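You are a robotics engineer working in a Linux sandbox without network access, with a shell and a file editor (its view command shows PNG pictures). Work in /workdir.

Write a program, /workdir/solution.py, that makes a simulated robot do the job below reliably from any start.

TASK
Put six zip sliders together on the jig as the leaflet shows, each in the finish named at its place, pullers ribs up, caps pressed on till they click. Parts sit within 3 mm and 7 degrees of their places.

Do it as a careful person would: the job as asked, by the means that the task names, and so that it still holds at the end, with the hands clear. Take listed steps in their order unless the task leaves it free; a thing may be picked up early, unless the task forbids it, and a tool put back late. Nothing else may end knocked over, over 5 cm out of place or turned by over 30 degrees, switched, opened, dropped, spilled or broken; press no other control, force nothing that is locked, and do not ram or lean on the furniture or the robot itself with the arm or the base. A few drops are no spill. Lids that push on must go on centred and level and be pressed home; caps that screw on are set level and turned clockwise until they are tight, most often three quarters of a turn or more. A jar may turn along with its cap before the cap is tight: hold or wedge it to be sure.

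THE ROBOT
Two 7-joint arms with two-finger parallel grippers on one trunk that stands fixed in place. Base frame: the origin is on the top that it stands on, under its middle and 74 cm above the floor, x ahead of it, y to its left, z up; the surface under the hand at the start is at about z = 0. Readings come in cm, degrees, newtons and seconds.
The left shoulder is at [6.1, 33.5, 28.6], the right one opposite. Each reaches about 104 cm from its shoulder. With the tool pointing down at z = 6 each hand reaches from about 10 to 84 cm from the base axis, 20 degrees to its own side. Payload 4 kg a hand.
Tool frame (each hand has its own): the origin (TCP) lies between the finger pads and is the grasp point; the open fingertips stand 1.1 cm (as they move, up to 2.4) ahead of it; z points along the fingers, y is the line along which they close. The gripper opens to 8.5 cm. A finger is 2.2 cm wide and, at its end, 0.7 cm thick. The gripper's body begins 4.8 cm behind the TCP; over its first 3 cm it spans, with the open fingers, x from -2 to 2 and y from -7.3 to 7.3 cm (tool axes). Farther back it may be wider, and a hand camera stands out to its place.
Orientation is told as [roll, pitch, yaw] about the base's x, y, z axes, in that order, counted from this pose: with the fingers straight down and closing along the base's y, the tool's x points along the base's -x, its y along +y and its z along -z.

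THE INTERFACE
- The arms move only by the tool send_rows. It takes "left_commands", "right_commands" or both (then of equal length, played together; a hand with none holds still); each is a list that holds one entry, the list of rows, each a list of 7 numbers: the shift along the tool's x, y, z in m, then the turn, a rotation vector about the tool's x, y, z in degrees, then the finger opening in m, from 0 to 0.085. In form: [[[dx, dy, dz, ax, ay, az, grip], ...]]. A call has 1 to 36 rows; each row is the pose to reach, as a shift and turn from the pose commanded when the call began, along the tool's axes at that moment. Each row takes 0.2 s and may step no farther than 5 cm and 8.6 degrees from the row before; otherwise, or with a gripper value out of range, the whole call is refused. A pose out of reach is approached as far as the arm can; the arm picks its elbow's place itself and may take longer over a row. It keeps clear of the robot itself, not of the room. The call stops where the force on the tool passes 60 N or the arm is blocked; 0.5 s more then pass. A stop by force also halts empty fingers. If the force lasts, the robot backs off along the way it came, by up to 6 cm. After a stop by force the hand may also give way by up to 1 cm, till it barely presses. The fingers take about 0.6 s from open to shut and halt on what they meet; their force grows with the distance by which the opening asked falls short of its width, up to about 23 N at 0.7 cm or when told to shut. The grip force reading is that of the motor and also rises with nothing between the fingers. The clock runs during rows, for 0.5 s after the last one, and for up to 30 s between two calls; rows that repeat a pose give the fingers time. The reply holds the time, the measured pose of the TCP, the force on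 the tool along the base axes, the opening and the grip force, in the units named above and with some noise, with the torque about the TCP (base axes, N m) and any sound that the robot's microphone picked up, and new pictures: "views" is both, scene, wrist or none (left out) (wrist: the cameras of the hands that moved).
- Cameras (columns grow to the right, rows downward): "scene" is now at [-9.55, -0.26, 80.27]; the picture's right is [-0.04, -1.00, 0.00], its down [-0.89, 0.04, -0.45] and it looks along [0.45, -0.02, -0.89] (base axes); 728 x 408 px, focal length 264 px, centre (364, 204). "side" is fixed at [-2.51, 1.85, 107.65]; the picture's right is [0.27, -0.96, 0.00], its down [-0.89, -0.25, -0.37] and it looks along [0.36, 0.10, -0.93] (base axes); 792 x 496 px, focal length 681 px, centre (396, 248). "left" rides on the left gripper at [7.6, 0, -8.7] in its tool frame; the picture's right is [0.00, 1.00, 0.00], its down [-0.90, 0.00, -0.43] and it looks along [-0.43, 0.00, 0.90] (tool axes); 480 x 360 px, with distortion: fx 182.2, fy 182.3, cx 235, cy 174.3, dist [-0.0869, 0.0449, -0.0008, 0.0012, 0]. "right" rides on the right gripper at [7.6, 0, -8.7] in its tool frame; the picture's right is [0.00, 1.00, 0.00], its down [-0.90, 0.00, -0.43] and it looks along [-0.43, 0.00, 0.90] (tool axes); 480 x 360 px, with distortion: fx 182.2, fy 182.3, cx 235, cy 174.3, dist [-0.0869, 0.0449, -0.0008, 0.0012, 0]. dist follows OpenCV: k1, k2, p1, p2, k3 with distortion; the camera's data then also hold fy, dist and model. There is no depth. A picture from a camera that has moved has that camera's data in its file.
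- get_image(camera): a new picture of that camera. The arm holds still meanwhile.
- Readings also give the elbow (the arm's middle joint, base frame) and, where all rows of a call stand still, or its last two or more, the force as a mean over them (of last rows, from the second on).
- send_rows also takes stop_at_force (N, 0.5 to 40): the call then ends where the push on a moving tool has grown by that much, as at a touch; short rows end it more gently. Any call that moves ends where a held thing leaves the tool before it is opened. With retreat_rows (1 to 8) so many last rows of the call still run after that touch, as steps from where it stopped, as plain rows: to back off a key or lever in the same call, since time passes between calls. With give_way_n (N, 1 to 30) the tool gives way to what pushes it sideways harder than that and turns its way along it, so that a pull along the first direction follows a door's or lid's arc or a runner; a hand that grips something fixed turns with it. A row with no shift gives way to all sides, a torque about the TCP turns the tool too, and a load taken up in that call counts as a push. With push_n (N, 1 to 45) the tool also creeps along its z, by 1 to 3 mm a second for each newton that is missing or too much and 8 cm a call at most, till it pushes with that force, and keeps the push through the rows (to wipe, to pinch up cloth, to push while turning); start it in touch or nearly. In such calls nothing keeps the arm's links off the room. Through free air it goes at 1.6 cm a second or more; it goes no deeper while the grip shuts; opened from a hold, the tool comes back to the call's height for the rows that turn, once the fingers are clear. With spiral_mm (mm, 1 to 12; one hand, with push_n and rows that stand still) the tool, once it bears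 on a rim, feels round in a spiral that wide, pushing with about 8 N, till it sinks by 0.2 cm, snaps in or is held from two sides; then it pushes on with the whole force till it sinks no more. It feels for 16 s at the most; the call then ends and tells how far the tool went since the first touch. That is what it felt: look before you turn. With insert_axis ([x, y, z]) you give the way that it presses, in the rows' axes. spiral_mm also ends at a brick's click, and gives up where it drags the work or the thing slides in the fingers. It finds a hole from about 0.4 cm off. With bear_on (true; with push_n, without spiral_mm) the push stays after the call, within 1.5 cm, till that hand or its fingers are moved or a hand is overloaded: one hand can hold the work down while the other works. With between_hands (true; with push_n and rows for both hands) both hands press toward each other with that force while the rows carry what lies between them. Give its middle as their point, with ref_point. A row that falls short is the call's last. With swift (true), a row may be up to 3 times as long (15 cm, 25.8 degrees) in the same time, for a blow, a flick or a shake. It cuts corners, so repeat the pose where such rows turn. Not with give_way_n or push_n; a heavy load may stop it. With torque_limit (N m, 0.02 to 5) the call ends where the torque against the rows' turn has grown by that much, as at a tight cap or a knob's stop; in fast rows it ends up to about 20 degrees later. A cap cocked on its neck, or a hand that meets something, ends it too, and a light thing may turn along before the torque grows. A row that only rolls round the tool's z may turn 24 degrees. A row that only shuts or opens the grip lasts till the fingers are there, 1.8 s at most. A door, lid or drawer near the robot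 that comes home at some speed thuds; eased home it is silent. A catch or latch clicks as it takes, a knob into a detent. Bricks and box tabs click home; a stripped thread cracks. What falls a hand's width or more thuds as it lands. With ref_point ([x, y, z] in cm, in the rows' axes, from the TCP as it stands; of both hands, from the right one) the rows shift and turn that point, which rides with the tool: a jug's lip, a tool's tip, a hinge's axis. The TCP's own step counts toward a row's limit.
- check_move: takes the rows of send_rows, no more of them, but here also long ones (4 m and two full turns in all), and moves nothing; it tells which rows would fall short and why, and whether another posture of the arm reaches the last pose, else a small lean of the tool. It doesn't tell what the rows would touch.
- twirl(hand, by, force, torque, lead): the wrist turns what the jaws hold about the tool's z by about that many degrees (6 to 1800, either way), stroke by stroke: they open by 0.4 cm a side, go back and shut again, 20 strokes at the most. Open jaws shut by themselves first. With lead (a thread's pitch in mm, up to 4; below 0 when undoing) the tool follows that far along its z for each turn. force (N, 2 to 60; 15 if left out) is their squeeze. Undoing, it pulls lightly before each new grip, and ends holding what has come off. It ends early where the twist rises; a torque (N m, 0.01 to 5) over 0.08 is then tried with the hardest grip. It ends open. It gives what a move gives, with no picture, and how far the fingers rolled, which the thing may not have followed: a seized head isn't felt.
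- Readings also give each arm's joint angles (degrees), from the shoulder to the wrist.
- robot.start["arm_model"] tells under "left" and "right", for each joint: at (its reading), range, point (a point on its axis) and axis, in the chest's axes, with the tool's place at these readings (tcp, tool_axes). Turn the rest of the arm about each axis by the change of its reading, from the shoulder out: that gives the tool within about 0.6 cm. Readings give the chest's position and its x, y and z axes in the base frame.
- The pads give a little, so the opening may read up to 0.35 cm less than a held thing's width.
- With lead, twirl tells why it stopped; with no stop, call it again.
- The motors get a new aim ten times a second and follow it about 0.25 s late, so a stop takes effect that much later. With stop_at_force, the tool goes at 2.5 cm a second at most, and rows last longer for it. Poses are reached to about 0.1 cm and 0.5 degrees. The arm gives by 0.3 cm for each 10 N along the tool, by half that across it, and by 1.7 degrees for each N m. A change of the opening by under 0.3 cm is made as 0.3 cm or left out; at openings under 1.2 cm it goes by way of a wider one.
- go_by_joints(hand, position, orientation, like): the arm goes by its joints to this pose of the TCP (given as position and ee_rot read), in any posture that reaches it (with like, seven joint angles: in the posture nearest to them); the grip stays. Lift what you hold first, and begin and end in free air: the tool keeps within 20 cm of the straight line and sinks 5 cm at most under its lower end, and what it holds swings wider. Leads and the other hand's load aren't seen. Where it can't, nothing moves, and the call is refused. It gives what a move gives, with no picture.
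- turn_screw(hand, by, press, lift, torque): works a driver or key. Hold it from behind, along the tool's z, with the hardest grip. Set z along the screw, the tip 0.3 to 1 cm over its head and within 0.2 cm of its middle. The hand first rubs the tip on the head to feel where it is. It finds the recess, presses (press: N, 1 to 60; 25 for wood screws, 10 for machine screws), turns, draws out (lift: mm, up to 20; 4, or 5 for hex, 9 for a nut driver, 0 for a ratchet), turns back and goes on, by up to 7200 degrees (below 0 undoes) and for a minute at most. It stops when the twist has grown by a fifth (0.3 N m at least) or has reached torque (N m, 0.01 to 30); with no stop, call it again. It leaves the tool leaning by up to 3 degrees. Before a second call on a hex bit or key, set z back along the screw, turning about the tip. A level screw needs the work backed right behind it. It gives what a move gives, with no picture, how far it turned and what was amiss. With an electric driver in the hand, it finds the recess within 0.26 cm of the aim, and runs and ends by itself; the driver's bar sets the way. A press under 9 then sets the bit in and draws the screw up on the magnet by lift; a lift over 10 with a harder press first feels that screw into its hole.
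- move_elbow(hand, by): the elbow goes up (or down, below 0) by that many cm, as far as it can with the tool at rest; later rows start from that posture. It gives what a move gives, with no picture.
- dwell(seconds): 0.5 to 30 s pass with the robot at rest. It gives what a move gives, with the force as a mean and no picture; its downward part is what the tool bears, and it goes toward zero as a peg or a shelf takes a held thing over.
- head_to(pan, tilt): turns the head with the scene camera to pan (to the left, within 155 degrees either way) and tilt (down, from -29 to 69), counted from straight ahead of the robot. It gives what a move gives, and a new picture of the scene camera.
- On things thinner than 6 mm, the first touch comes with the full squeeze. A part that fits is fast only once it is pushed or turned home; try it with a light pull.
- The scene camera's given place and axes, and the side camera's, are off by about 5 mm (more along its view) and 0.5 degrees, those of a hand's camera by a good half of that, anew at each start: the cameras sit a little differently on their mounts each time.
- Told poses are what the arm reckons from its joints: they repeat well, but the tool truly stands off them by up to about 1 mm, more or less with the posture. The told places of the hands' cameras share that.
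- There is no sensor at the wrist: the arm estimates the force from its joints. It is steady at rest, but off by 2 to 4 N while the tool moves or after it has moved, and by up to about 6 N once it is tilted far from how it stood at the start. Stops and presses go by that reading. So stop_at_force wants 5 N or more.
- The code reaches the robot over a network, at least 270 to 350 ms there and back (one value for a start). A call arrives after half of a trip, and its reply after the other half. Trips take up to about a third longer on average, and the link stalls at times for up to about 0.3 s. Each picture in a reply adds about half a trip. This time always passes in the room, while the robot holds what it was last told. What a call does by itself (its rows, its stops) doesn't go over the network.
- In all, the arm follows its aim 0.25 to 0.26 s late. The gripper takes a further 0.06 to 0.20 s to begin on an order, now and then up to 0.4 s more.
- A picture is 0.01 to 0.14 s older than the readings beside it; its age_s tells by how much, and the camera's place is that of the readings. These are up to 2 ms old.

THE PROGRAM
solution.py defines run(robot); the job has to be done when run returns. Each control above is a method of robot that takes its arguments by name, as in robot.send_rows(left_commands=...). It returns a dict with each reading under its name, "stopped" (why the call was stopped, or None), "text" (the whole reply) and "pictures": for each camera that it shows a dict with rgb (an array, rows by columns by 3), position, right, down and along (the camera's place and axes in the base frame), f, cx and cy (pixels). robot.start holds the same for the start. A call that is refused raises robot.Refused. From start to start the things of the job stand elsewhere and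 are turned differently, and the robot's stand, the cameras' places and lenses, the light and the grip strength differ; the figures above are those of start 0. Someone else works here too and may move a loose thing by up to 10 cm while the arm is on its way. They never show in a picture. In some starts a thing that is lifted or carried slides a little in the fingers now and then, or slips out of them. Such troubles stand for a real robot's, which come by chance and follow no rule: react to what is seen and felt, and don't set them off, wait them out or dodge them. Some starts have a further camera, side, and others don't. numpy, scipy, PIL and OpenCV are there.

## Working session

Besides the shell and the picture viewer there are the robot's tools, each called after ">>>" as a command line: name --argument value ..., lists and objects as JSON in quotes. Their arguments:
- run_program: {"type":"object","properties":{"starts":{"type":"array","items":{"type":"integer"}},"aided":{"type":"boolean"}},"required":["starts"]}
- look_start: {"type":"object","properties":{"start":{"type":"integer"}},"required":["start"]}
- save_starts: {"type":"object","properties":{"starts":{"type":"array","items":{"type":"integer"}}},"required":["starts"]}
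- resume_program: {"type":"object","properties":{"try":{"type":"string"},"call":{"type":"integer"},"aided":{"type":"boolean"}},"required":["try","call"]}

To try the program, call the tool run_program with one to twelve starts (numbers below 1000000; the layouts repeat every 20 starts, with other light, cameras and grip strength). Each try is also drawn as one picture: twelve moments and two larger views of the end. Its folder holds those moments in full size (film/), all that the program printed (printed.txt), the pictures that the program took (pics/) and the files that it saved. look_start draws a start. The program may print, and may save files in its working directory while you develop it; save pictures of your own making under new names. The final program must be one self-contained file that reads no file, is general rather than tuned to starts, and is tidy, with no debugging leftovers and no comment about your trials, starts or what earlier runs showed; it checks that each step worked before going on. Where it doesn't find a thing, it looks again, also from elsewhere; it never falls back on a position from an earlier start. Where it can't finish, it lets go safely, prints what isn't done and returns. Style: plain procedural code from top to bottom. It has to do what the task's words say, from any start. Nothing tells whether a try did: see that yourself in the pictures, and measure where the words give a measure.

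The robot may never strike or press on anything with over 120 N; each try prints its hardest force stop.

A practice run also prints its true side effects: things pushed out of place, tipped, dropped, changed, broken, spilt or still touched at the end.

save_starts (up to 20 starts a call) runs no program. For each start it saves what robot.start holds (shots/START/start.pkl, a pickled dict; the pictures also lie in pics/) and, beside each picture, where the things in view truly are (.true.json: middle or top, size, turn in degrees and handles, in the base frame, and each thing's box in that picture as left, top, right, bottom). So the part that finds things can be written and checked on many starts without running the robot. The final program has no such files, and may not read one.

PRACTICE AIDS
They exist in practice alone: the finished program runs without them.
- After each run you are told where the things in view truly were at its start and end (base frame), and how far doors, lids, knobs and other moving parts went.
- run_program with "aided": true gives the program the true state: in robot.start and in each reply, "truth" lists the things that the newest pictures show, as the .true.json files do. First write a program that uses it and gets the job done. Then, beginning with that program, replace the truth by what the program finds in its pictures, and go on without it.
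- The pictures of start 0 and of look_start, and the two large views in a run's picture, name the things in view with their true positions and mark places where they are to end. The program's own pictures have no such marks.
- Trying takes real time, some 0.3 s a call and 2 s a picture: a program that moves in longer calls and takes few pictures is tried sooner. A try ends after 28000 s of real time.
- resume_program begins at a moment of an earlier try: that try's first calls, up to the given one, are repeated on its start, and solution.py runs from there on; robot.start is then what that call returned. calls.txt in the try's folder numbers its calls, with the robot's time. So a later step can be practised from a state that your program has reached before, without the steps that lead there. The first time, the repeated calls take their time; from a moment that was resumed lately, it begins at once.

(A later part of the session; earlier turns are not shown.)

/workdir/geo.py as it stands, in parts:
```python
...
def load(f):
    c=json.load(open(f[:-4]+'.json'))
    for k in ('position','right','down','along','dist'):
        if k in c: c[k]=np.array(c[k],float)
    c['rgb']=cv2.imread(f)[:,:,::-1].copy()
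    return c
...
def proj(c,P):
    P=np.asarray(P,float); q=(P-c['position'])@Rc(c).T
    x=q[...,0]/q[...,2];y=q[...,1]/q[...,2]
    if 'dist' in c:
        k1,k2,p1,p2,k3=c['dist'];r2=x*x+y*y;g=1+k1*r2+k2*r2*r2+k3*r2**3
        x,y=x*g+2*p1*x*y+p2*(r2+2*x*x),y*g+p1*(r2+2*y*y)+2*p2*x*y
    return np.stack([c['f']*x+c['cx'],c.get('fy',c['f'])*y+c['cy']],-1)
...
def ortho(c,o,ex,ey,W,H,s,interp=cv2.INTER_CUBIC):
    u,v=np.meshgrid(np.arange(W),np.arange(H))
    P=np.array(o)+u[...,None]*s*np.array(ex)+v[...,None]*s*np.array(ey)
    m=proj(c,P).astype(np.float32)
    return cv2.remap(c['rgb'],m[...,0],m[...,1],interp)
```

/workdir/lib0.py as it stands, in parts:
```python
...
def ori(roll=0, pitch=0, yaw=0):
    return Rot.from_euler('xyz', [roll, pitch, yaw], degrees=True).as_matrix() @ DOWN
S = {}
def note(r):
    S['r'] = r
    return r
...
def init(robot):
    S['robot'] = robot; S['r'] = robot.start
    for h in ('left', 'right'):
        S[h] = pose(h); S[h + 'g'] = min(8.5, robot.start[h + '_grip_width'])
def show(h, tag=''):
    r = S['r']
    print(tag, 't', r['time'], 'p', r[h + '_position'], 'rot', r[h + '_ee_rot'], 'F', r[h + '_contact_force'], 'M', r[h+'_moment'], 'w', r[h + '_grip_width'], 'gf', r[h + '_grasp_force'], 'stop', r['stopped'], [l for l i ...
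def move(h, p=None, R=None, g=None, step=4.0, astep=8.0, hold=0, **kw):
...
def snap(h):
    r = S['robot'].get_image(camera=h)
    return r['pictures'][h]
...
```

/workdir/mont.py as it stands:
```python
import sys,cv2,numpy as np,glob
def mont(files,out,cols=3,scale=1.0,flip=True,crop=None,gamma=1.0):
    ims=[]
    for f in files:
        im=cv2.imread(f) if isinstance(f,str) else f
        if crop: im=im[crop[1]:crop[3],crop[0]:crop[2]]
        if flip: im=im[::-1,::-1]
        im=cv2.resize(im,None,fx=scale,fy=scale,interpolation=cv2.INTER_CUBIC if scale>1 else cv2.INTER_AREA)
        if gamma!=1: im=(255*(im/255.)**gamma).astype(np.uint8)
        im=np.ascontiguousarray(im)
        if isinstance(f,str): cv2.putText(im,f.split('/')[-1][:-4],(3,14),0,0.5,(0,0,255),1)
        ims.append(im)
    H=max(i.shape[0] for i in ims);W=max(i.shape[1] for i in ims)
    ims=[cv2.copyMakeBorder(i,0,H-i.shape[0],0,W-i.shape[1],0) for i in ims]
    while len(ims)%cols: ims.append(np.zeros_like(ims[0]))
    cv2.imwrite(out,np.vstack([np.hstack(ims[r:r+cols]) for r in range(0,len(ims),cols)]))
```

>>> run_program --starts '[16]'

```text
start 16: the program ran to its end; ended at 89 s after 67 calls; force stops 0; side effects: none; picture: runs/003_start16/film.png
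truly, at the start (base frame, cm): gold slider body middle [46.9, 36.0, 1.7], turned 81.0 degrees; gold slider puller middle [44.5, 11.2, 1.9], turned -93.0 degrees; black slider body middle [25.6, 40.8, 0.8], turned 7.0 degrees; black slider puller middle [44.5, -9.6, 1.9], turned -92.0 degrees; silver slider body middle [26.1, 24.8, 1.7], turned -58.0 degrees; silver slider puller middle [44.5, 16.6, 1.9], turned -88.0 degrees; black slider body middle [19.6, 22.3, 1.4], turned 71.0 degrees; black slider puller middle [44.5, 6.2, 1.9], turned -89.0 degrees; silver slider body middle [43.1, 26.4, 1.7], turned 11.0 degrees; silver slider puller middle [44.5, -4.1, 1.9], turned -87.0 degrees; gold slider body middle [34.8, 34.3, 1.7], turned 80.0 degrees; gold slider puller middle [44.5, 0.9, 1.9], turned -91.0 degrees; gold slider cap middle [44.8, -21.3, 1.3], turned 111.0 degrees; black slider cap middle [26.5, -32.7, 0.4], turned 39.0 degrees; silver slider cap middle [34.9, -28.3, 1.3], turned 53.0 degrees; black slider cap middle [34.5, -19.1, 1.3], turned -79.0 degrees
truly, at the end (base frame, cm): gold slider body middle [46.9, 36.0, 1.7], turned 81.0 degrees; gold slider puller middle [44.5, 11.2, 1.9], turned -93.0 degrees; black slider body middle [25.6, 40.8, 0.8], turned 7.0 degrees; black slider puller middle [44.5, -9.6, 1.9], turned -92.0 degrees; silver slider body middle [26.1, 24.8, 1.7], turned -58.0 degrees; silver slider puller middle [44.5, 16.6, 1.9], turned -88.0 degrees; black slider body middle [19.6, 22.3, 1.4], turned 71.0 degrees; black slider puller middle [44.5, 6.2, 1.9], turned -89.0 degrees; silver slider body middle [43.1, 26.4, 1.7], turned 11.0 degrees; silver slider puller middle [44.5, -4.1, 1.9], turned -87.0 degrees; gold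 slider body middle [34.8, 34.3, 1.7], turned 80.0 degrees; gold slider puller middle [44.5, 0.9, 1.9], turned -91.0 degrees; gold slider cap middle [44.8, -21.3, 1.3], turned 111.0 degrees; black slider cap middle [26.5, -32.7, 0.4], turned 39.0 degrees; silver slider cap middle [34.9, -28.3, 1.3], turned 53.0 degrees; black slider cap middle [34.5, -19.1, 1.3], turned -79.0 degrees
llow a turn about the tool's z of: [360.0, -130.0]"]
 t 43.7 p [53.44, -10.32, 10.22] rot [-0.2, -45.0, 0.1] F [0.9, -0.7, 0.4] M [0.05, 0.03, 0.01] w 8.53 gf 0.1 stop None ["right joints allow a turn about the tool's z of: [240.0, -210.0]"]
 t 54.7 p [36.42, 5.92, 5.17] rot [0.0, 0.0, 0.2] F [2.4, 1.5, -1.3] M [-0.29, 0.37, -0.07] w 8.53 gf 0.0 stop None ["right joints allow a turn about the tool's z of: [350.0, -100.0]"]
 t 59.4 p [33.42, 5.94, 5.18] rot [-0.2, 20.0, -0.1] F [0.7, -1.1, 0.4] M [0.26, 0.1, -0.24] w 8.53 gf 0.1 stop None ["right joints allow a turn about the tool's z of: [350.0, -90.0]"]
 t 65.9 p [34.9, -5.02, 5.16] rot [-0.1, -0.2, 89.9] F [-0.7, -2.0, 2.0] M [0.21, -0.16, -0.02] w 8.53 gf 0.0 stop None ["right joints allow a turn about the tool's z of: [360.0, -10.0]"]
 t 71.4 p [34.91, -11.93, 5.19] rot [-0.8, -29.5, 90.9] F [1.0, -1.9, 0.4] M [0.1, 0.35, 0.03] w 8.53 gf 0.1 stop None ["right joints allow a turn about the tool's z of: [360.0, 0.0]", 'the right upper arm leant on something, up to 13 N', 'hardest press of base, trunk or arm so far: 51 N', 'stops so far: 1']
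 t 76.6 p [34.81, -12.44, 6.63] rot [-2.3, -28.7, 93.1] F [1.9, -0.7, -0.3] M [0.19, 0.34, 0.12] w 8.53 gf 0.1 stop stopped in row 3 (right hand): the arm was blocked (upper arm on something outside); the commanded pose is now the measured one ["right joints allow a turn about the tool's z of: [360.0, 0.0]", 'the right upper arm leant on something, up to 66 N', 'hardest press of base, trunk or arm so far: 63 N', 'stops so far: 3', 'stopped in row 3 (right hand): the arm was blocked (upper arm on something outside); the commanded pose is now the measured one']
 t 82.4 p [33.24, -11.92, 7.86] rot [-1.1, -29.3, 69.7] F [0.7, -0.7, 1.3] M [0.11, 0.27, -0.07] w 8.53 gf 0.0 stop None ['right hand out of reach, approached as far as the arm can: row 1 (row 1: joint 4 at its end (1 is at the shoulder); short by 1.0 cm and 0.0 degrees)', "right joints allow a turn about the tool's z of: [300.0, -80.0]", 'hardest press of base, trunk or arm so far: 63 N', 'stops so far: 4']
 t 86.7 p [32.56, -10.74, 11.46] rot [-1.4, -30.4, 66.7] F [1.4, -0.7, 0.8] M [0.13, 0.42, 0.04] w 8.53 gf 0.0 stop None ['right hand out of reach, approached as far as the arm can: row 1 (row 1: joint 4 at its end (1 is at the shoulder); short by 1.6 cm and 0.0 degrees)', "right joints allow a turn about the tool's z of: [290.0, -80.0]", 'hardest press of base, trunk or arm so far: 63 N', 'stops so far: 4']
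```

```bash
cd /workdir; python3 -c "
from geo import *
from mont import *
f=sorted(glob.glob('runs/003_start16/pics/*right.png'))[1:];print(len(f))
n=np.array([-0.858,0,0.513]); up=np.array([0.513,0,0.858]);o=np.array([51.9,3.15,0.7])
ims=[]
k=0
for v in (22.5,14,5.5):
  for y in (13.5,0,-13.5):
    c=load(f[k]);k+=2
    s=0.024
    ims.append(ortho(c,o+up*(v+5.2)+[0,y+7.5,0],[0,-1,0],-up,int(15/s),int(10.5/s),s)[:,:,::-1])
mont(ims,'v/a.png',flip=False)
mont(f[18:],'v/b.png',cols=4)
"
```

```text
25
```

View /workdir/v/a.png

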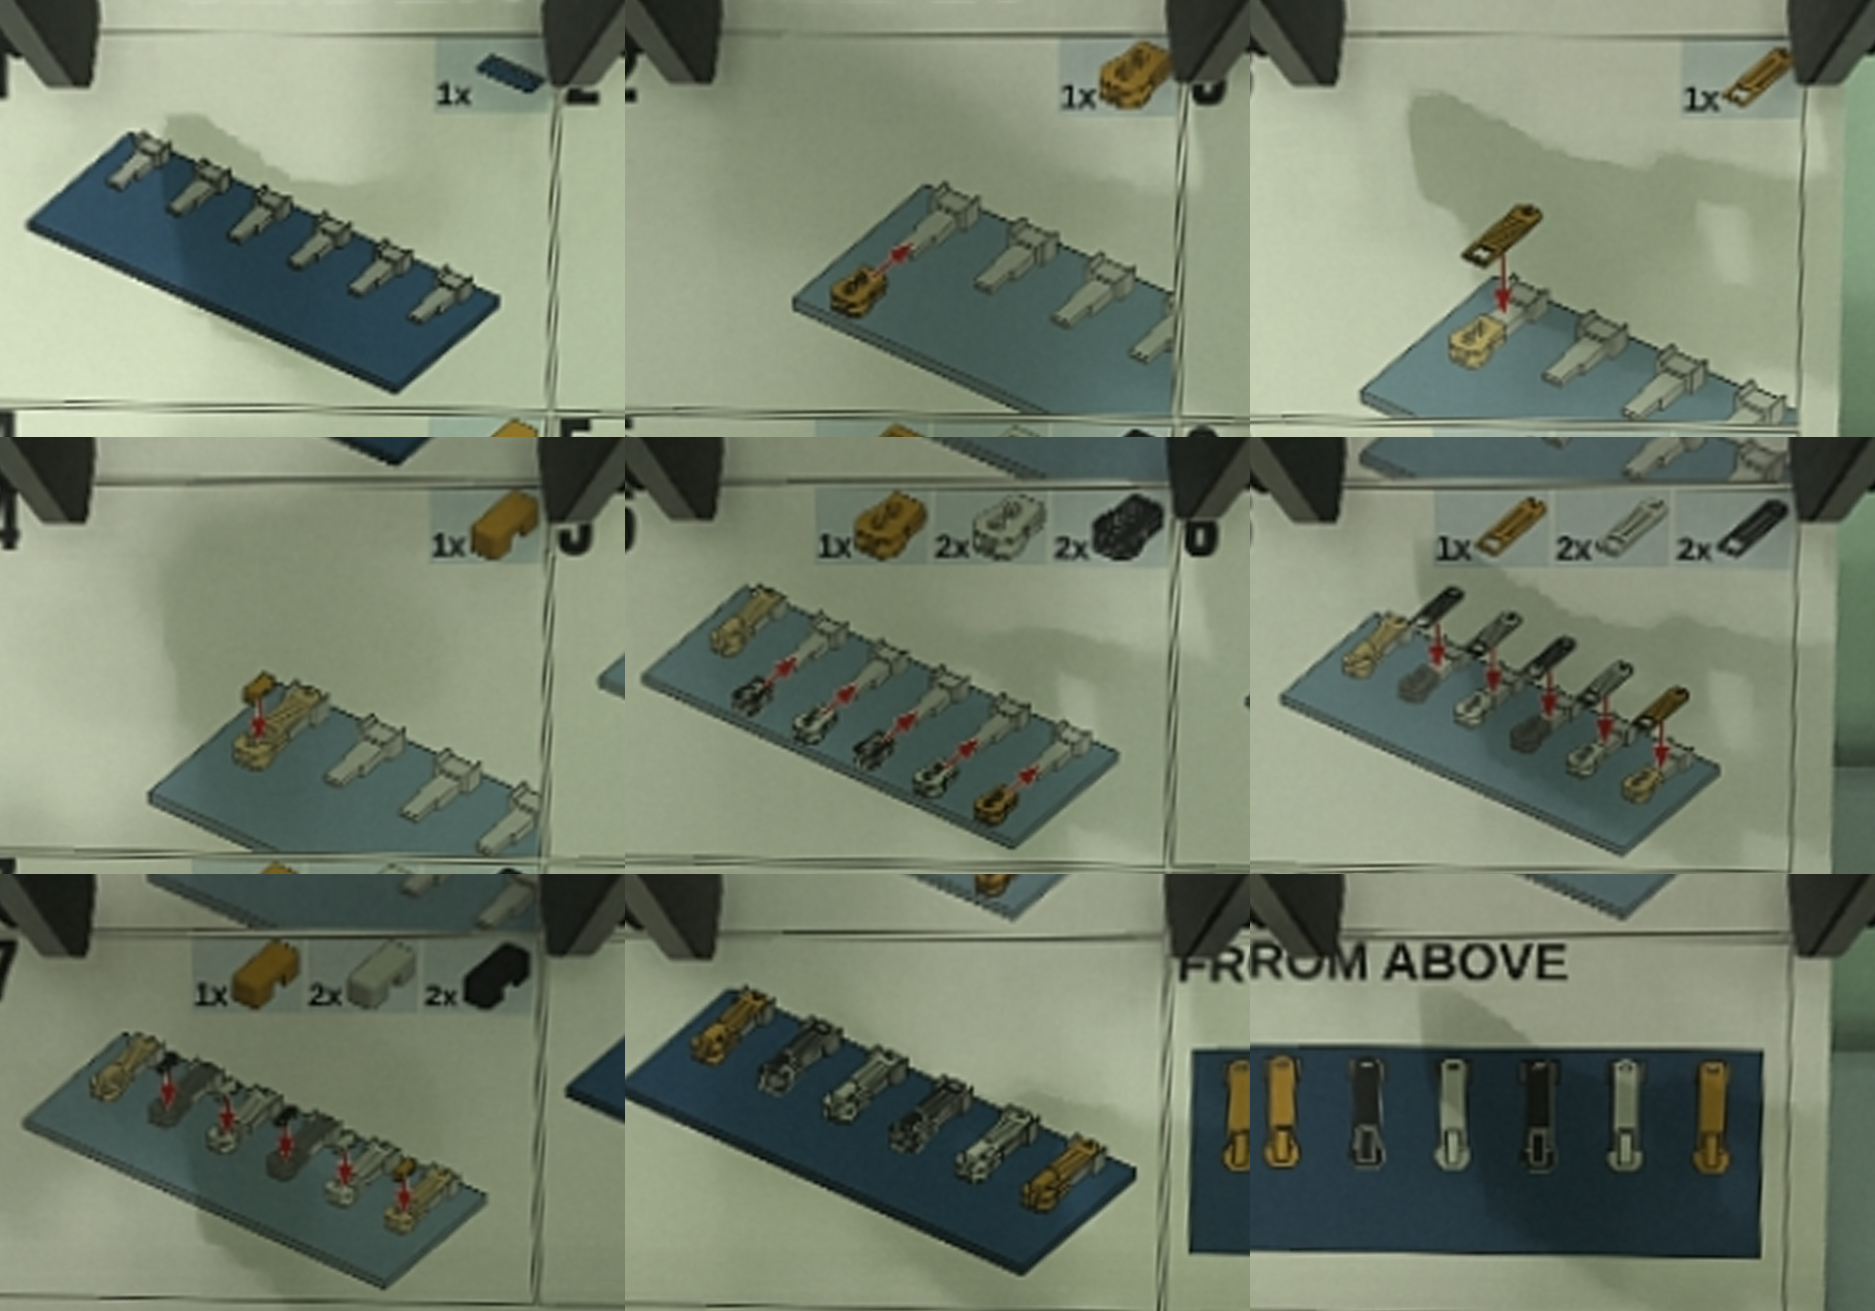

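View /workdir/v/b.png

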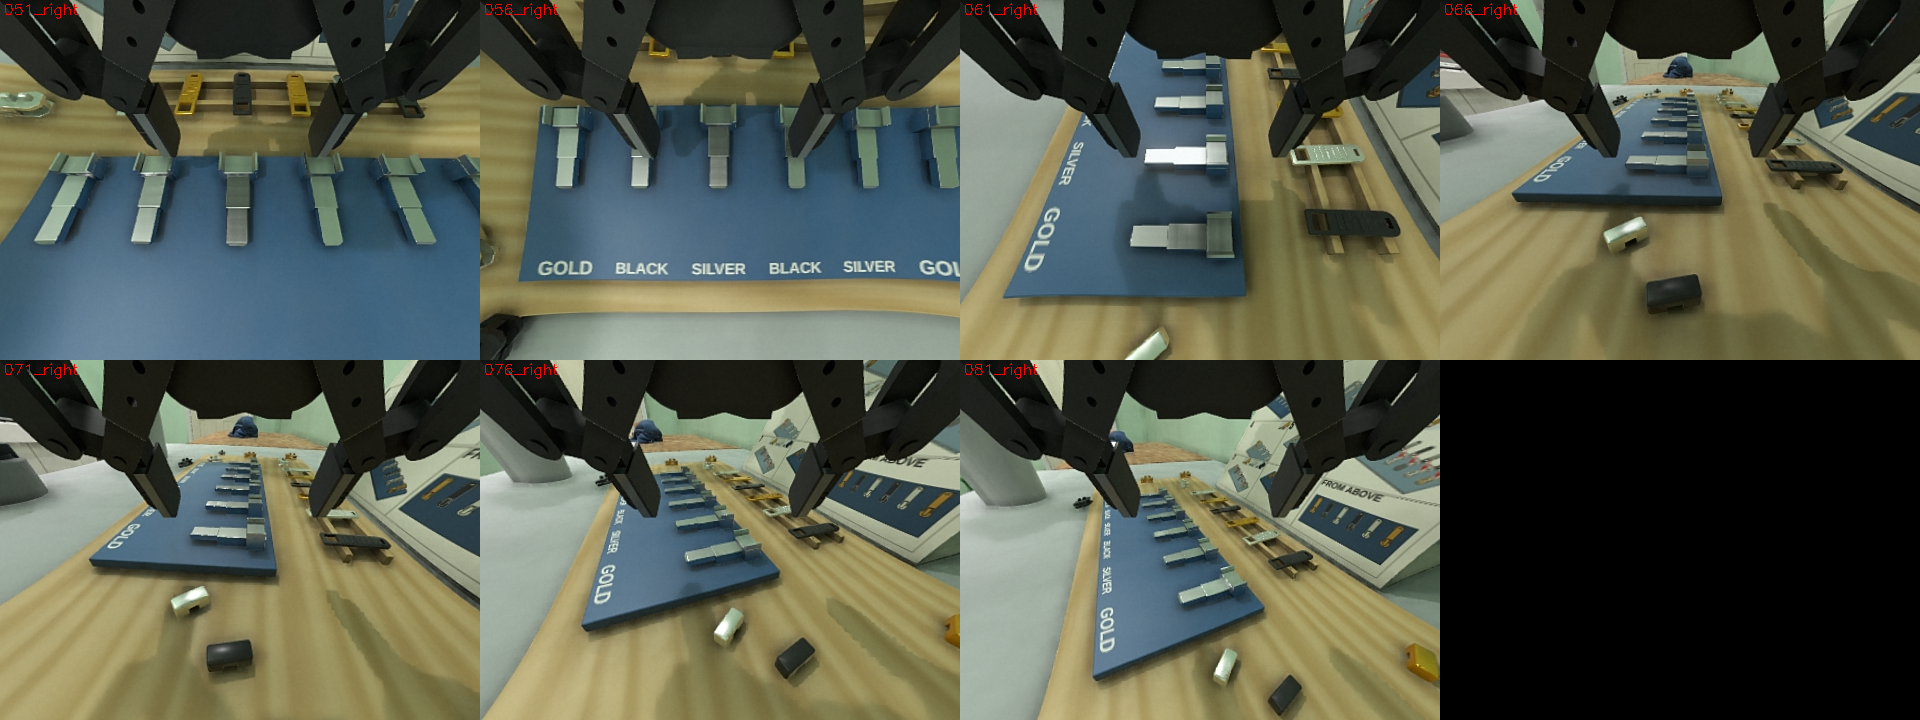

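```bash
cd /workdir; python3 -c "
from mont import *
P='runs/003_start16/pics/'
def cr(f,x,y,w,h,s):
    im=cv2.imread(P+f)[::-1,::-1][y:y+h,x:x+w]
    return cv2.resize(im,None,fx=s,fy=s,interpolation=cv2.INTER_CUBIC)
mont([cr('066_right.png',170,110,120,90,7),cr('061_right.png',165,185,120,90,7),cr('051_right.png',120,145,144,108,5.83),cr('066_right.png',150,205,152,114,5.5)],'v/a.png',cols=2,flip=False,gamma=0.8)
"; grep -n . runs/003_start16/calls.txt | tail -22 | cut -c1-150
```

```text
46:46 59.8 s get_image
47:47 61.1 s send_rows
48:48 64.4 s send_rows
49:49 65.9 s send_rows
50:50 66.3 s get_image
51:51 67.5 s send_rows
52:52 69.7 s send_rows
53:53 71.4 s send_rows
54:54 71.8 s get_image
55:55 73.2 s send_rows
56:56 75.2 s send_rows
57:57 76.6 s send_rows
58:58 77.0 s get_image
59:59 79.2 s send_rows
60:60 81.3 s send_rows
61:61 82.4 s send_rows
62:62 82.8 s get_image
63:63 84.2 s send_rows
64:64 85.6 s send_rows
65:65 86.7 s send_rows
66:66 87.0 s get_image
67:67 88.7 s send_rows
```

View /workdir/v/a.png

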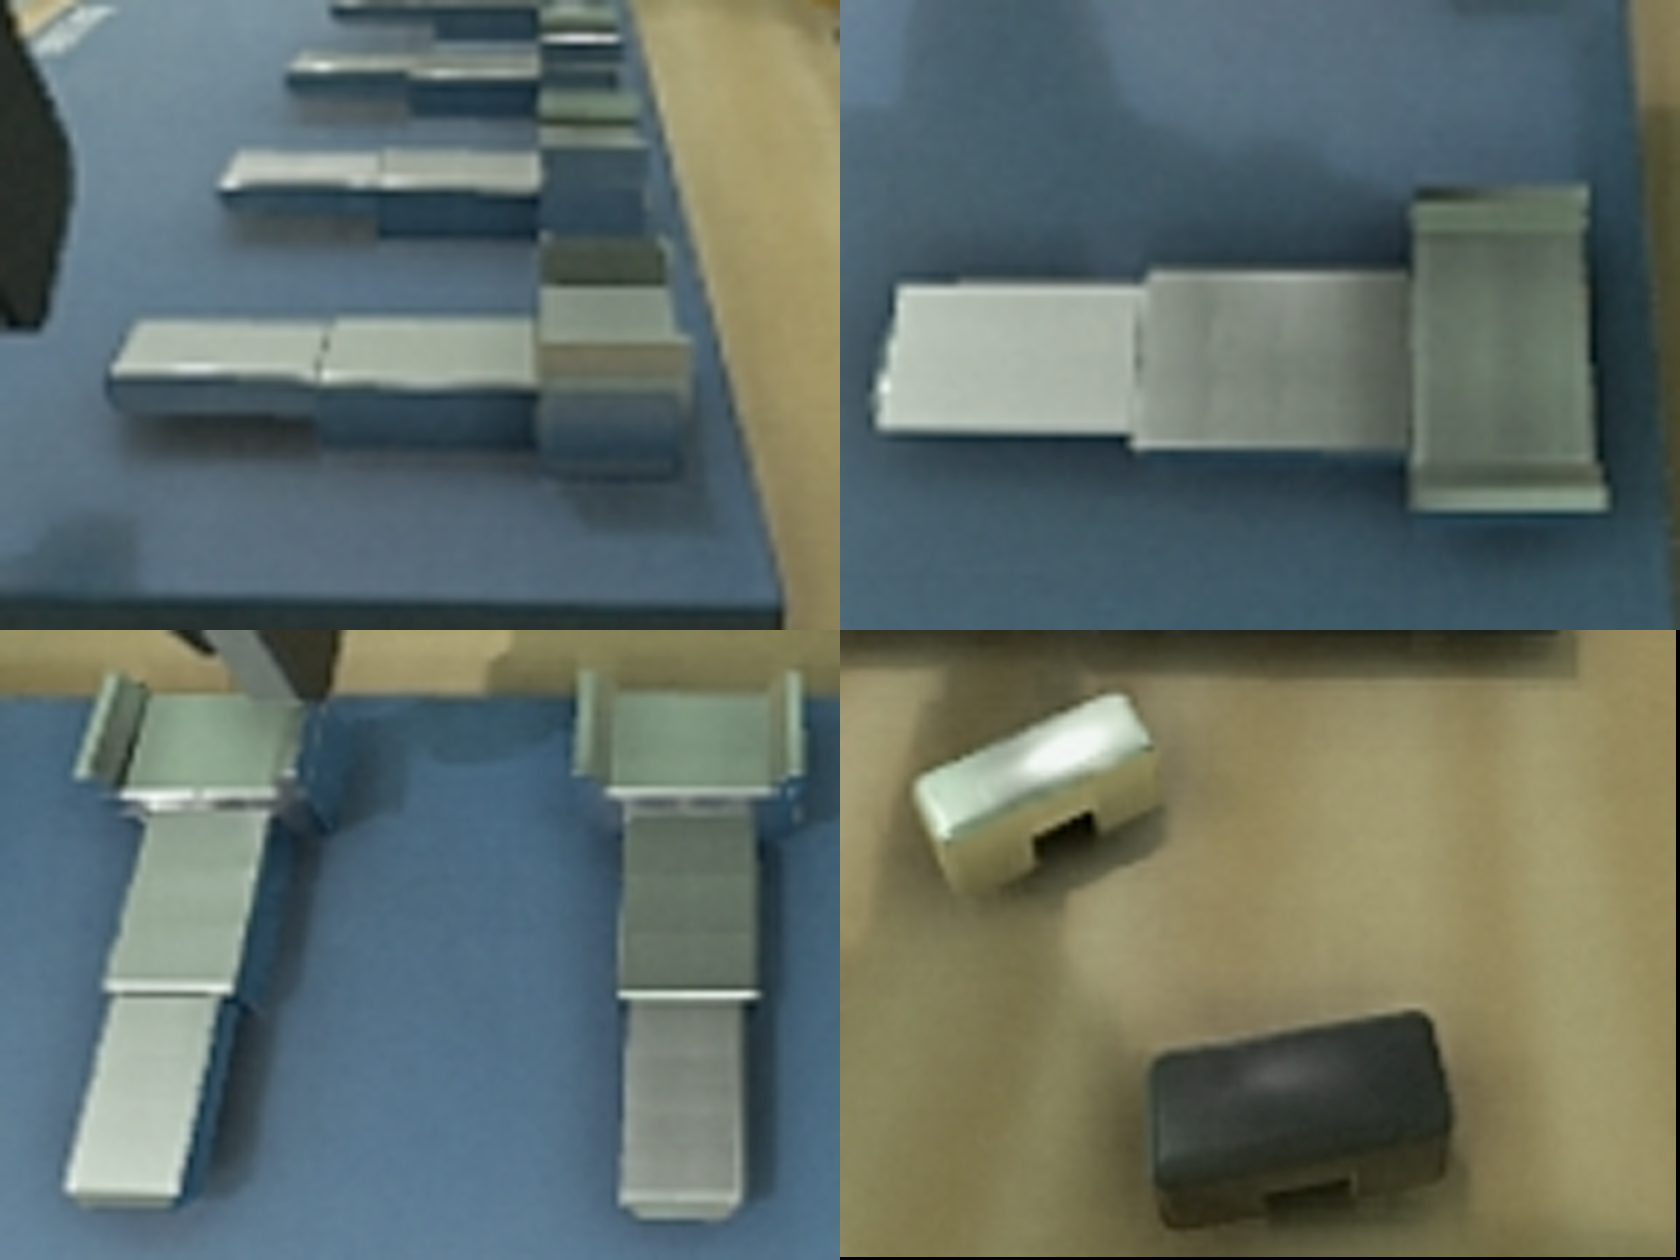

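```bash
cd /workdir; cat > truth.py <<'EOF'
import json,glob
def truth(i):
    T={}
    for f in glob.glob(f'/workdir/shots/{i}/pics/*.true.json'):
        for t in json.load(open(f))['things']:
            T[(t['name'],tuple(t['centre']))]=t
    return [T[k] for k in sorted(T)]
if __name__=='__main__':
    import sys
    for i in sys.argv[1:]:
        print('start',i)
        for t in truth(i):
            if 'puller' not in t['name']: print(' ',t['name'],t['centre'],t['yaw'],t['tilt'],t['foot_top_z'])
EOF
python3 truth.py 9 5
```

```text
start 9
  black slider body [14.2, 18.1, 1.1] 88.0 90 [-0.3, 2.4]
  black slider body [26.6, 37.3, 0.8] 172.0 0 [0.0, 1.7]
  black slider cap [14.8, -30.6, 0.5] 26.0 90 [0.0, 0.9]
  black slider cap [26.0, -21.2, 1.3] -176.0 0 [0.9, 1.8]
  gold slider body [29.5, 21.1, 1.7] -78.0 0 [0.9, 2.6]
  gold slider body [30.0, 32.2, 1.5] -6.0 25 [0.0, 3.1]
  gold slider cap [37.0, -24.1, 1.3] -83.0 0 [0.9, 1.8]
  silver slider body [20.9, 20.3, 1.7] -132.0 0 [0.9, 2.6]
  silver slider body [43.1, 22.2, 1.7] -168.0 0 [0.9, 2.6]
  silver slider cap [30.9, -26.2, 1.3] 15.0 0 [0.9, 1.8]
start 5
  black slider body [26.7, 47.0, 0.8] 1.0 0 [0.0, 1.7]
  black slider body [37.0, 31.1, 1.7] -92.0 0 [0.9, 2.6]
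  black slider cap [14.9, -24.9, 0.5] 14.0 90 [0.0, 0.9]
  black slider cap [26.9, -15.5, 1.3] 52.0 0 [0.9, 1.8]
  gold slider body [18.9, 29.2, 1.7] -162.0 0 [0.9, 2.6]
  gold slider body [34.4, 45.6, 0.8] 47.0 0 [0.0, 1.7]
  gold slider cap [32.6, -14.5, 1.3] 128.0 0 [0.9, 1.8]
  silver slider body [18.9, 43.1, 0.8] -73.0 0 [0.0, 1.7]
  silver slider body [42.5, 38.3, 1.7] 4.0 0 [0.9, 2.6]
  silver slider cap [29.5, -20.3, 1.3] -93.0 0 [0.9, 1.8]
```

```bash
cd /workdir; cat > e3.py <<'EOF'
def view(h,tgt,yaw,pitch,elev,dist,lift=10):
    R=ori(0,pitch,yaw)
    d=np.array([np.cos(np.radians(yaw))*np.cos(np.radians(elev)),np.sin(np.radians(yaw))*np.cos(np.radians(elev)),-np.sin(np.radians(elev))])
    c=np.array(tgt)-d*dist
    p=c-R@np.array([7.6,0,-8.7])
    p0=S[h][0]
    move(h,[p0[0],p0[1],max(p0[2],lift)])
    move(h,[p[0],p[1],max(p[2],lift)],R)
    if S['r'][h+'_elbow'][2]<55: note(S['robot'].move_elbow(hand=h,by=15))
    move(h,p,hold=2); print(tgt,yaw,pitch,elev,dist,np.round(p,1),S['r'][h+'_elbow']); show(h); snap(h)
def run(robot):
    init(robot)
    move('left',[35,55,35])
    h='right'
    move(h,[35,5,25])
    g=[29.5,21.1,1.7]
    view(h,g,102,-40,45,6)
    view(h,g,102,-48,30,6)
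    view(h,g,57,-40,45,6)
    view(h,g,12,-48,30,6)
    view(h,g,12,-15,80,8.5)
    s=[43.1,22.2,1.7]
    view(h,s,102,-48,30,6)
    view(h,s,102,-15,80,8.5)
    view(h,[30,32.2,1.5],80,-40,45,6.5)
    view(h,[30,32.2,1.5],130,-40,45,6.5)
    view(h,[14.2,18.1,1.1],150,-10,80,10)
    move(h,S[h][0]+[0,0,12])
    move(h,[35,-10,20],ori(0,0,90))
    move(h,[45,-35,30],ori(0,0,0))
    h='left'
    move(h,[35,10,25])
    # tongues from the left end and from the front
    t=[29.5,11.0,2.2]
    view(h,t,-90,-48,30,6.5)
    view(h,[29.5,-14,2.2],-90,-45,40,6.5)
    view(h,[29.5,-14,2.2],-45,-45,40,6.5)
    view(h,[29.5,-14,2.2],-90,-15,80,9)
    view(h,[39.5,-14.6,2.0],-90,-15,80,9)
    view(h,[39.5,-4.1,2.0],-90,-15,80,9)
    view(h,[39.5,-4.1,2.0],-90,-40,45,7)
    view(h,[37,-24.1,1.3],-83,-45,40,6)
    move(h,S[h][0]+[0,0,12])
EOF
cat lib0.py e3.py > solution.py
```

```text
(no output)
```

>>> run_program --starts '[9]' --aided true

```text
start 9: the program ran to its end; ended at 157 s after 93 calls; force stops 2, the hardest at 68 N; side effects: slider board is still touched; picture: runs/004_start9/film.png
truly, at the start (base frame, cm): gold slider body middle [29.5, 21.1, 1.7], turned -78.0 degrees; gold slider puller middle [39.5, 6.2, 1.9], turned -93.0 degrees; black slider body middle [26.6, 37.3, 0.8], turned 172.0 degrees; black slider puller middle [39.5, -14.6, 1.9], turned -92.0 degrees; silver slider body middle [43.1, 22.2, 1.7], turned -168.0 degrees; silver slider puller middle [39.5, 11.6, 1.9], turned -88.0 degrees; black slider body middle [14.2, 18.1, 1.1], turned 88.0 degrees; black slider puller middle [39.5, 1.2, 1.9], turned -89.0 degrees; silver slider body middle [20.9, 20.3, 1.7], turned -132.0 degrees; silver slider puller middle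 [39.5, -9.1, 1.9], turned -87.0 degrees; gold slider body middle [30.0, 32.2, 1.5], turned -6.0 degrees; gold slider puller middle [39.5, -4.1, 1.9], turned -91.0 degrees; gold slider cap middle [37.0, -24.1, 1.3], turned -83.0 degrees; black slider cap middle [14.8, -30.6, 0.5], turned 26.0 degrees; silver slider cap middle [30.9, -26.2, 1.3], turned 15.0 degrees; black slider cap middle [26.0, -21.2, 1.3], turned -176.0 degrees
truly, at the end (base frame, cm): gold slider body middle [29.5, 21.1, 1.7], turned -78.0 degrees; gold slider puller middle [39.5, 6.2, 1.9], turned -93.0 degrees; black slider body middle [26.6, 37.3, 0.8], turned 172.0 degrees; black slider puller middle [39.5, -14.6, 1.9], turned -92.0 degrees; silver slider body middle [43.1, 22.2, 1.7], turned -168.0 degrees; silver slider puller middle [39.5, 11.6, 1.9], turned -88.0 degrees; black slider body middle [14.2, 18.1, 1.1], turned 88.0 degrees; black slider puller middle [39.5, 1.1, 1.9], turned -89.0 degrees; silver slider body middle [20.9, 20.3, 1.7], turned -132.0 degrees; silver slider puller middle [39.5, -9.2, 1.9], turned -87.0 degrees; gold slider body middle [30.0, 32.2, 1.5], turned -5.0 degrees; gold slider puller middle [39.5, -4.1, 1.9], turned -91.0 degrees; gold slider cap middle [37.3, -24.7, 1.3], turned -91.0 degrees; black slider cap middle [14.8, -30.6, 0.5], turned 26.0 degrees; silver slider cap middle [30.9, -26.2, 1.3], turned 15.0 degrees; black slider cap middle [26.0, -21.2, 1.3], turned -176.0 degrees
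r: 1, the hardest at 60 N']
[29.5, -14, 2.2] -90 -45 40 6.5 [ 29.5 -20.5   5.6] [38.31, 19.29, 51.8]
 t 110.7 p [29.5, -20.53, 5.59] rot [0.0, -45.0, -90.1] F [1.6, -0.1, 0.0] M [-0.07, 0.18, -0.02] w 8.51 gf 0.1 stop None ["left joints allow a turn about the tool's z of: [120.0, -330.0]", 'stops so far: 1, the hardest at 60 N']
[29.5, -14, 2.2] -45 -45 40 6.5 [ 34.1 -18.6   5.6] [31.41, 10.11, 53.0]
 t 116.2 p [34.16, -18.64, 5.63] rot [-0.2, -45.2, -45.0] F [2.6, 0.5, -2.4] M [-0.37, 0.08, -0.14] w 8.51 gf 0.0 stop None ["left joints allow a turn about the tool's z of: [200.0, -290.0]", 'stops so far: 1, the hardest at 60 N']
[29.5, -14, 2.2] -90 -15 80 9 [ 29.5 -22.    4.6] [34.5, 12.07, 51.5]
 t 124.9 p [29.52, -21.97, 4.66] rot [0.0, -15.2, -89.8] F [0.5, 1.6, 0.3] M [-0.2, 0.06, 0.05] w 8.51 gf 0.1 stop None ["left joints allow a turn about the tool's z of: [10.0, -360.0]", 'stops so far: 1, the hardest at 60 N']
[39.5, -14.6, 2.0] -90 -15 80 9 [ 39.5 -22.6   4.4] [42.9, 16.2, 39.9]
 t 132.1 p [39.5, -22.67, 4.5] rot [-0.1, -15.2, -90.0] F [-0.2, 0.6, 0.8] M [-0.11, -0.1, 0.16] w 8.51 gf 0.0 stop None ["left joints allow a turn about the tool's z of: [0.0, -360.0]", 'stops so far: 1, the hardest at 60 N']
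[39.5, -4.1, 2.0] -90 -15 80 9 [ 39.5 -12.1   4.4] [43.39, 24.93, 46.1]
 t 139.5 p [39.52, -12.1, 4.45] rot [-0.1, -15.2, -90.0] F [0.5, 0.3, 0.9] M [-0.04, 0.14, 0.05] w 8.51 gf 0.1 stop None ["left joints allow a turn about the tool's z of: [0.0, -360.0]", 'stops so far: 1, the hardest at 60 N']
[39.5, -4.1, 2.0] -90 -40 45 7 [ 39.5 -10.6   5.2] [38.7, 27.52, 54.51]
 t 146.9 p [39.56, -10.56, 5.15] rot [0.0, -40.2, -89.9] F [0.6, 1.0, -0.1] M [-0.23, 0.01, -0.02] w 8.51 gf 0.0 stop None ["left joints allow a turn about the tool's z of: [20.0, -360.0]", 'stops so far: 1, the hardest at 60 N']
[37, -24.1, 1.3] -83 -45 40 6 [ 37.8 -31.    4.4] [38.12, 16.72, 50.51]
 t 154.3 p [38.45, -30.08, 9.24] rot [-4.0, -47.7, -82.8] F [3.3, 4.5, 1.2] M [-0.15, 0.25, -0.45] w 8.6 gf 0.3 stop stopped in row 3 (left hand): the force on the tool passed its limit at 68 N (the readings are from after the stop) (hand on the other arm); the commanded pose is now the measured one ["left joints allow a turn about the tool's z of: [120.0, -360.0]", 'stops so far: 2, the hardest at 68 N', 'stopped in row 3 (left hand): the force on the tool passed its limit at 68 N (the readings are from after the stop) (hand on the other arm); the commanded pose is now the measured one']
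```

```bash
cd /workdir; grep -a "stopped in" runs/004_start9/printed.txt | cut -c1-330; python3 -c "
from mont import *
from geo import *
P='runs/004_start9/pics/'
f=sorted(glob.glob(P+'*right.png'))[1:]
T=[[29.5,21.1,1.7]]*5+[[43.1,22.2,1.7]]*2+[[30,32.2,1.5]]*2+[[14.2,18.1,1.1]]
ims=[]
for a,t in zip(f,T):
    c=load(a);u,v=proj(c,t);im=cv2.getRectSubPix(cv2.imread(a),(150,120),(float(u),float(v)))
    ims.append(im)
mont(ims,'v/a.png',cols=4,scale=3.2,gamma=0.7)
"
```

```text
 t 154.3 p [38.45, -30.08, 9.24] rot [-4.0, -47.7, -82.8] F [3.3, 4.5, 1.2] M [-0.15, 0.25, -0.45] w 8.6 gf 0.3 stop stopped in row 3 (left hand): the force on the tool passed its limit at 68 N (the readings are from after the stop) (hand on the other arm); the commanded pose is now the measured one ["left joints allow a turn ab
```

View /workdir/v/a.png

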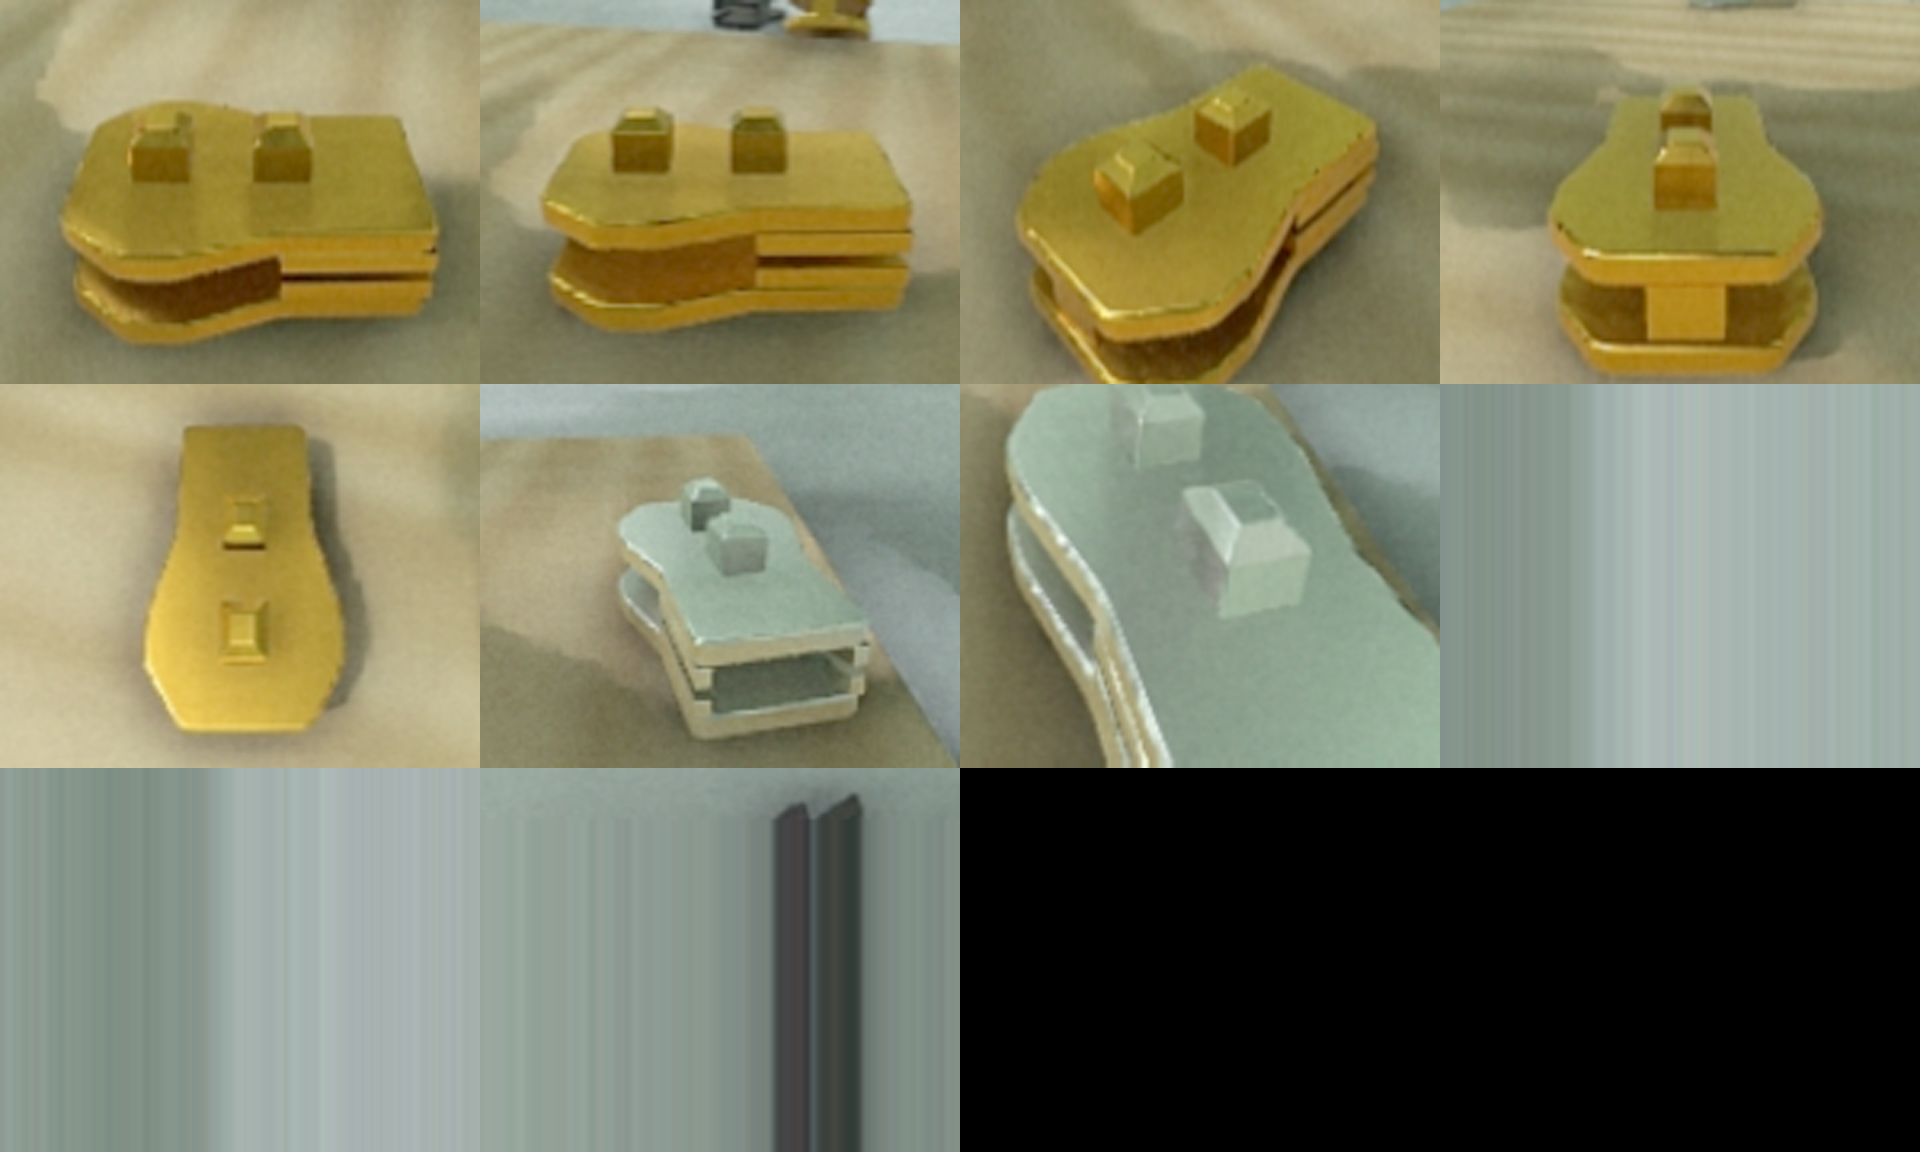

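```bash
cd /workdir; grep -a -o "^ t [0-9.]* p [^F]*\|stops so far[^']*\|out of reach[^\"']*" runs/004_start9/printed.txt | head -24|cut -c1-200; python3 -c "
from mont import *
from geo import *
P='runs/004_start9/pics/'
f=sorted(glob.glob(P+'*left.png'))[1:]
T=[[29.5,11,2.2]]+[[29.5,-14,2.2]]*3+[[39.5,-14.6,2]]+[[39.5,-4.1,2]]*2+[[37,-24.1,1.3]]
ims=[];print(f)
for a,t in zip(f,T):
    c=load(a);u,v=proj(c,t);im=cv2.getRectSubPix(cv2.imread(a),(210,120),(float(u),float(v)))
    ims.append(im)
mont(ims[:7],'v/a.png',cols=3,scale=3,gamma=0.7)
"
```

```text
 t 13.7 p [28.03, 28.07, 4.18] rot [0.1, -39.9, 101.9] 
 t 20.3 p [28.27, 27.39, 4.55] rot [-0.1, -48.2, 102.1] 
 t 26.2 p [33.5, 27.13, 4.2] rot [0.1, -40.6, 56.8] 
 t 35.8 p [35.8, 22.44, 4.51] rot [0.5, -48.3, 11.5] 
 t 41.3 p [37.57, 22.82, 3.58] rot [0.6, -15.6, 11.7] 
 t 51.5 p [41.36, 27.69, 4.65] rot [3.1, -45.9, 91.4] 
 t 57.3 p [41.06, 31.0, 4.58] rot [3.1, -44.5, 91.1] 
 t 65.4 p [32.63, 39.53, 10.65] rot [30.1, -63.9, 46.4] 
 t 74.8 p [26.91, 38.92, 10.76] rot [-28.2, -64.9, 144.0] 
 t 79.8 p [8.7, 25.65, 10.99] rot [-23.8, -33.0, 148.6] 
out of reach, approached as far as the arm can: row 1 (row 1: the arm would meet the robot
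 t 101.8 p [29.57, 5.02, 5.27] rot [-0.1, -48.0, -89.9] 
stops so far: 1, the hardest at 60 N
 t 110.7 p [29.5, -20.53, 5.59] rot [0.0, -45.0, -90.1] 
stops so far: 1, the hardest at 60 N
 t 116.2 p [34.16, -18.64, 5.63] rot [-0.2, -45.2, -45.0] 
stops so far: 1, the hardest at 60 N
 t 124.9 p [29.52, -21.97, 4.66] rot [0.0, -15.2, -89.8] 
stops so far: 1, the hardest at 60 N
 t 132.1 p [39.5, -22.67, 4.5] rot [-0.1, -15.2, -90.0] 
stops so far: 1, the hardest at 60 N
 t 139.5 p [39.52, -12.1, 4.45] rot [-0.1, -15.2, -90.0] 
stops so far: 1, the hardest at 60 N
 t 146.9 p [39.56, -10.56, 5.15] rot [0.0, -40.2, -89.9] 
['runs/004_start9/pics/074_left.png', 'runs/004_start9/pics/081_left.png', 'runs/004_start9/pics/085_left.png', 'runs/004_start9/pics/092_left.png', 'runs/004_start9/pics/098_left.png', 'runs/004_start9/pics/104_left.png', 'runs/004_start9/pics/110_left.png', 'runs/004_start9/pics/115_left.png']
```

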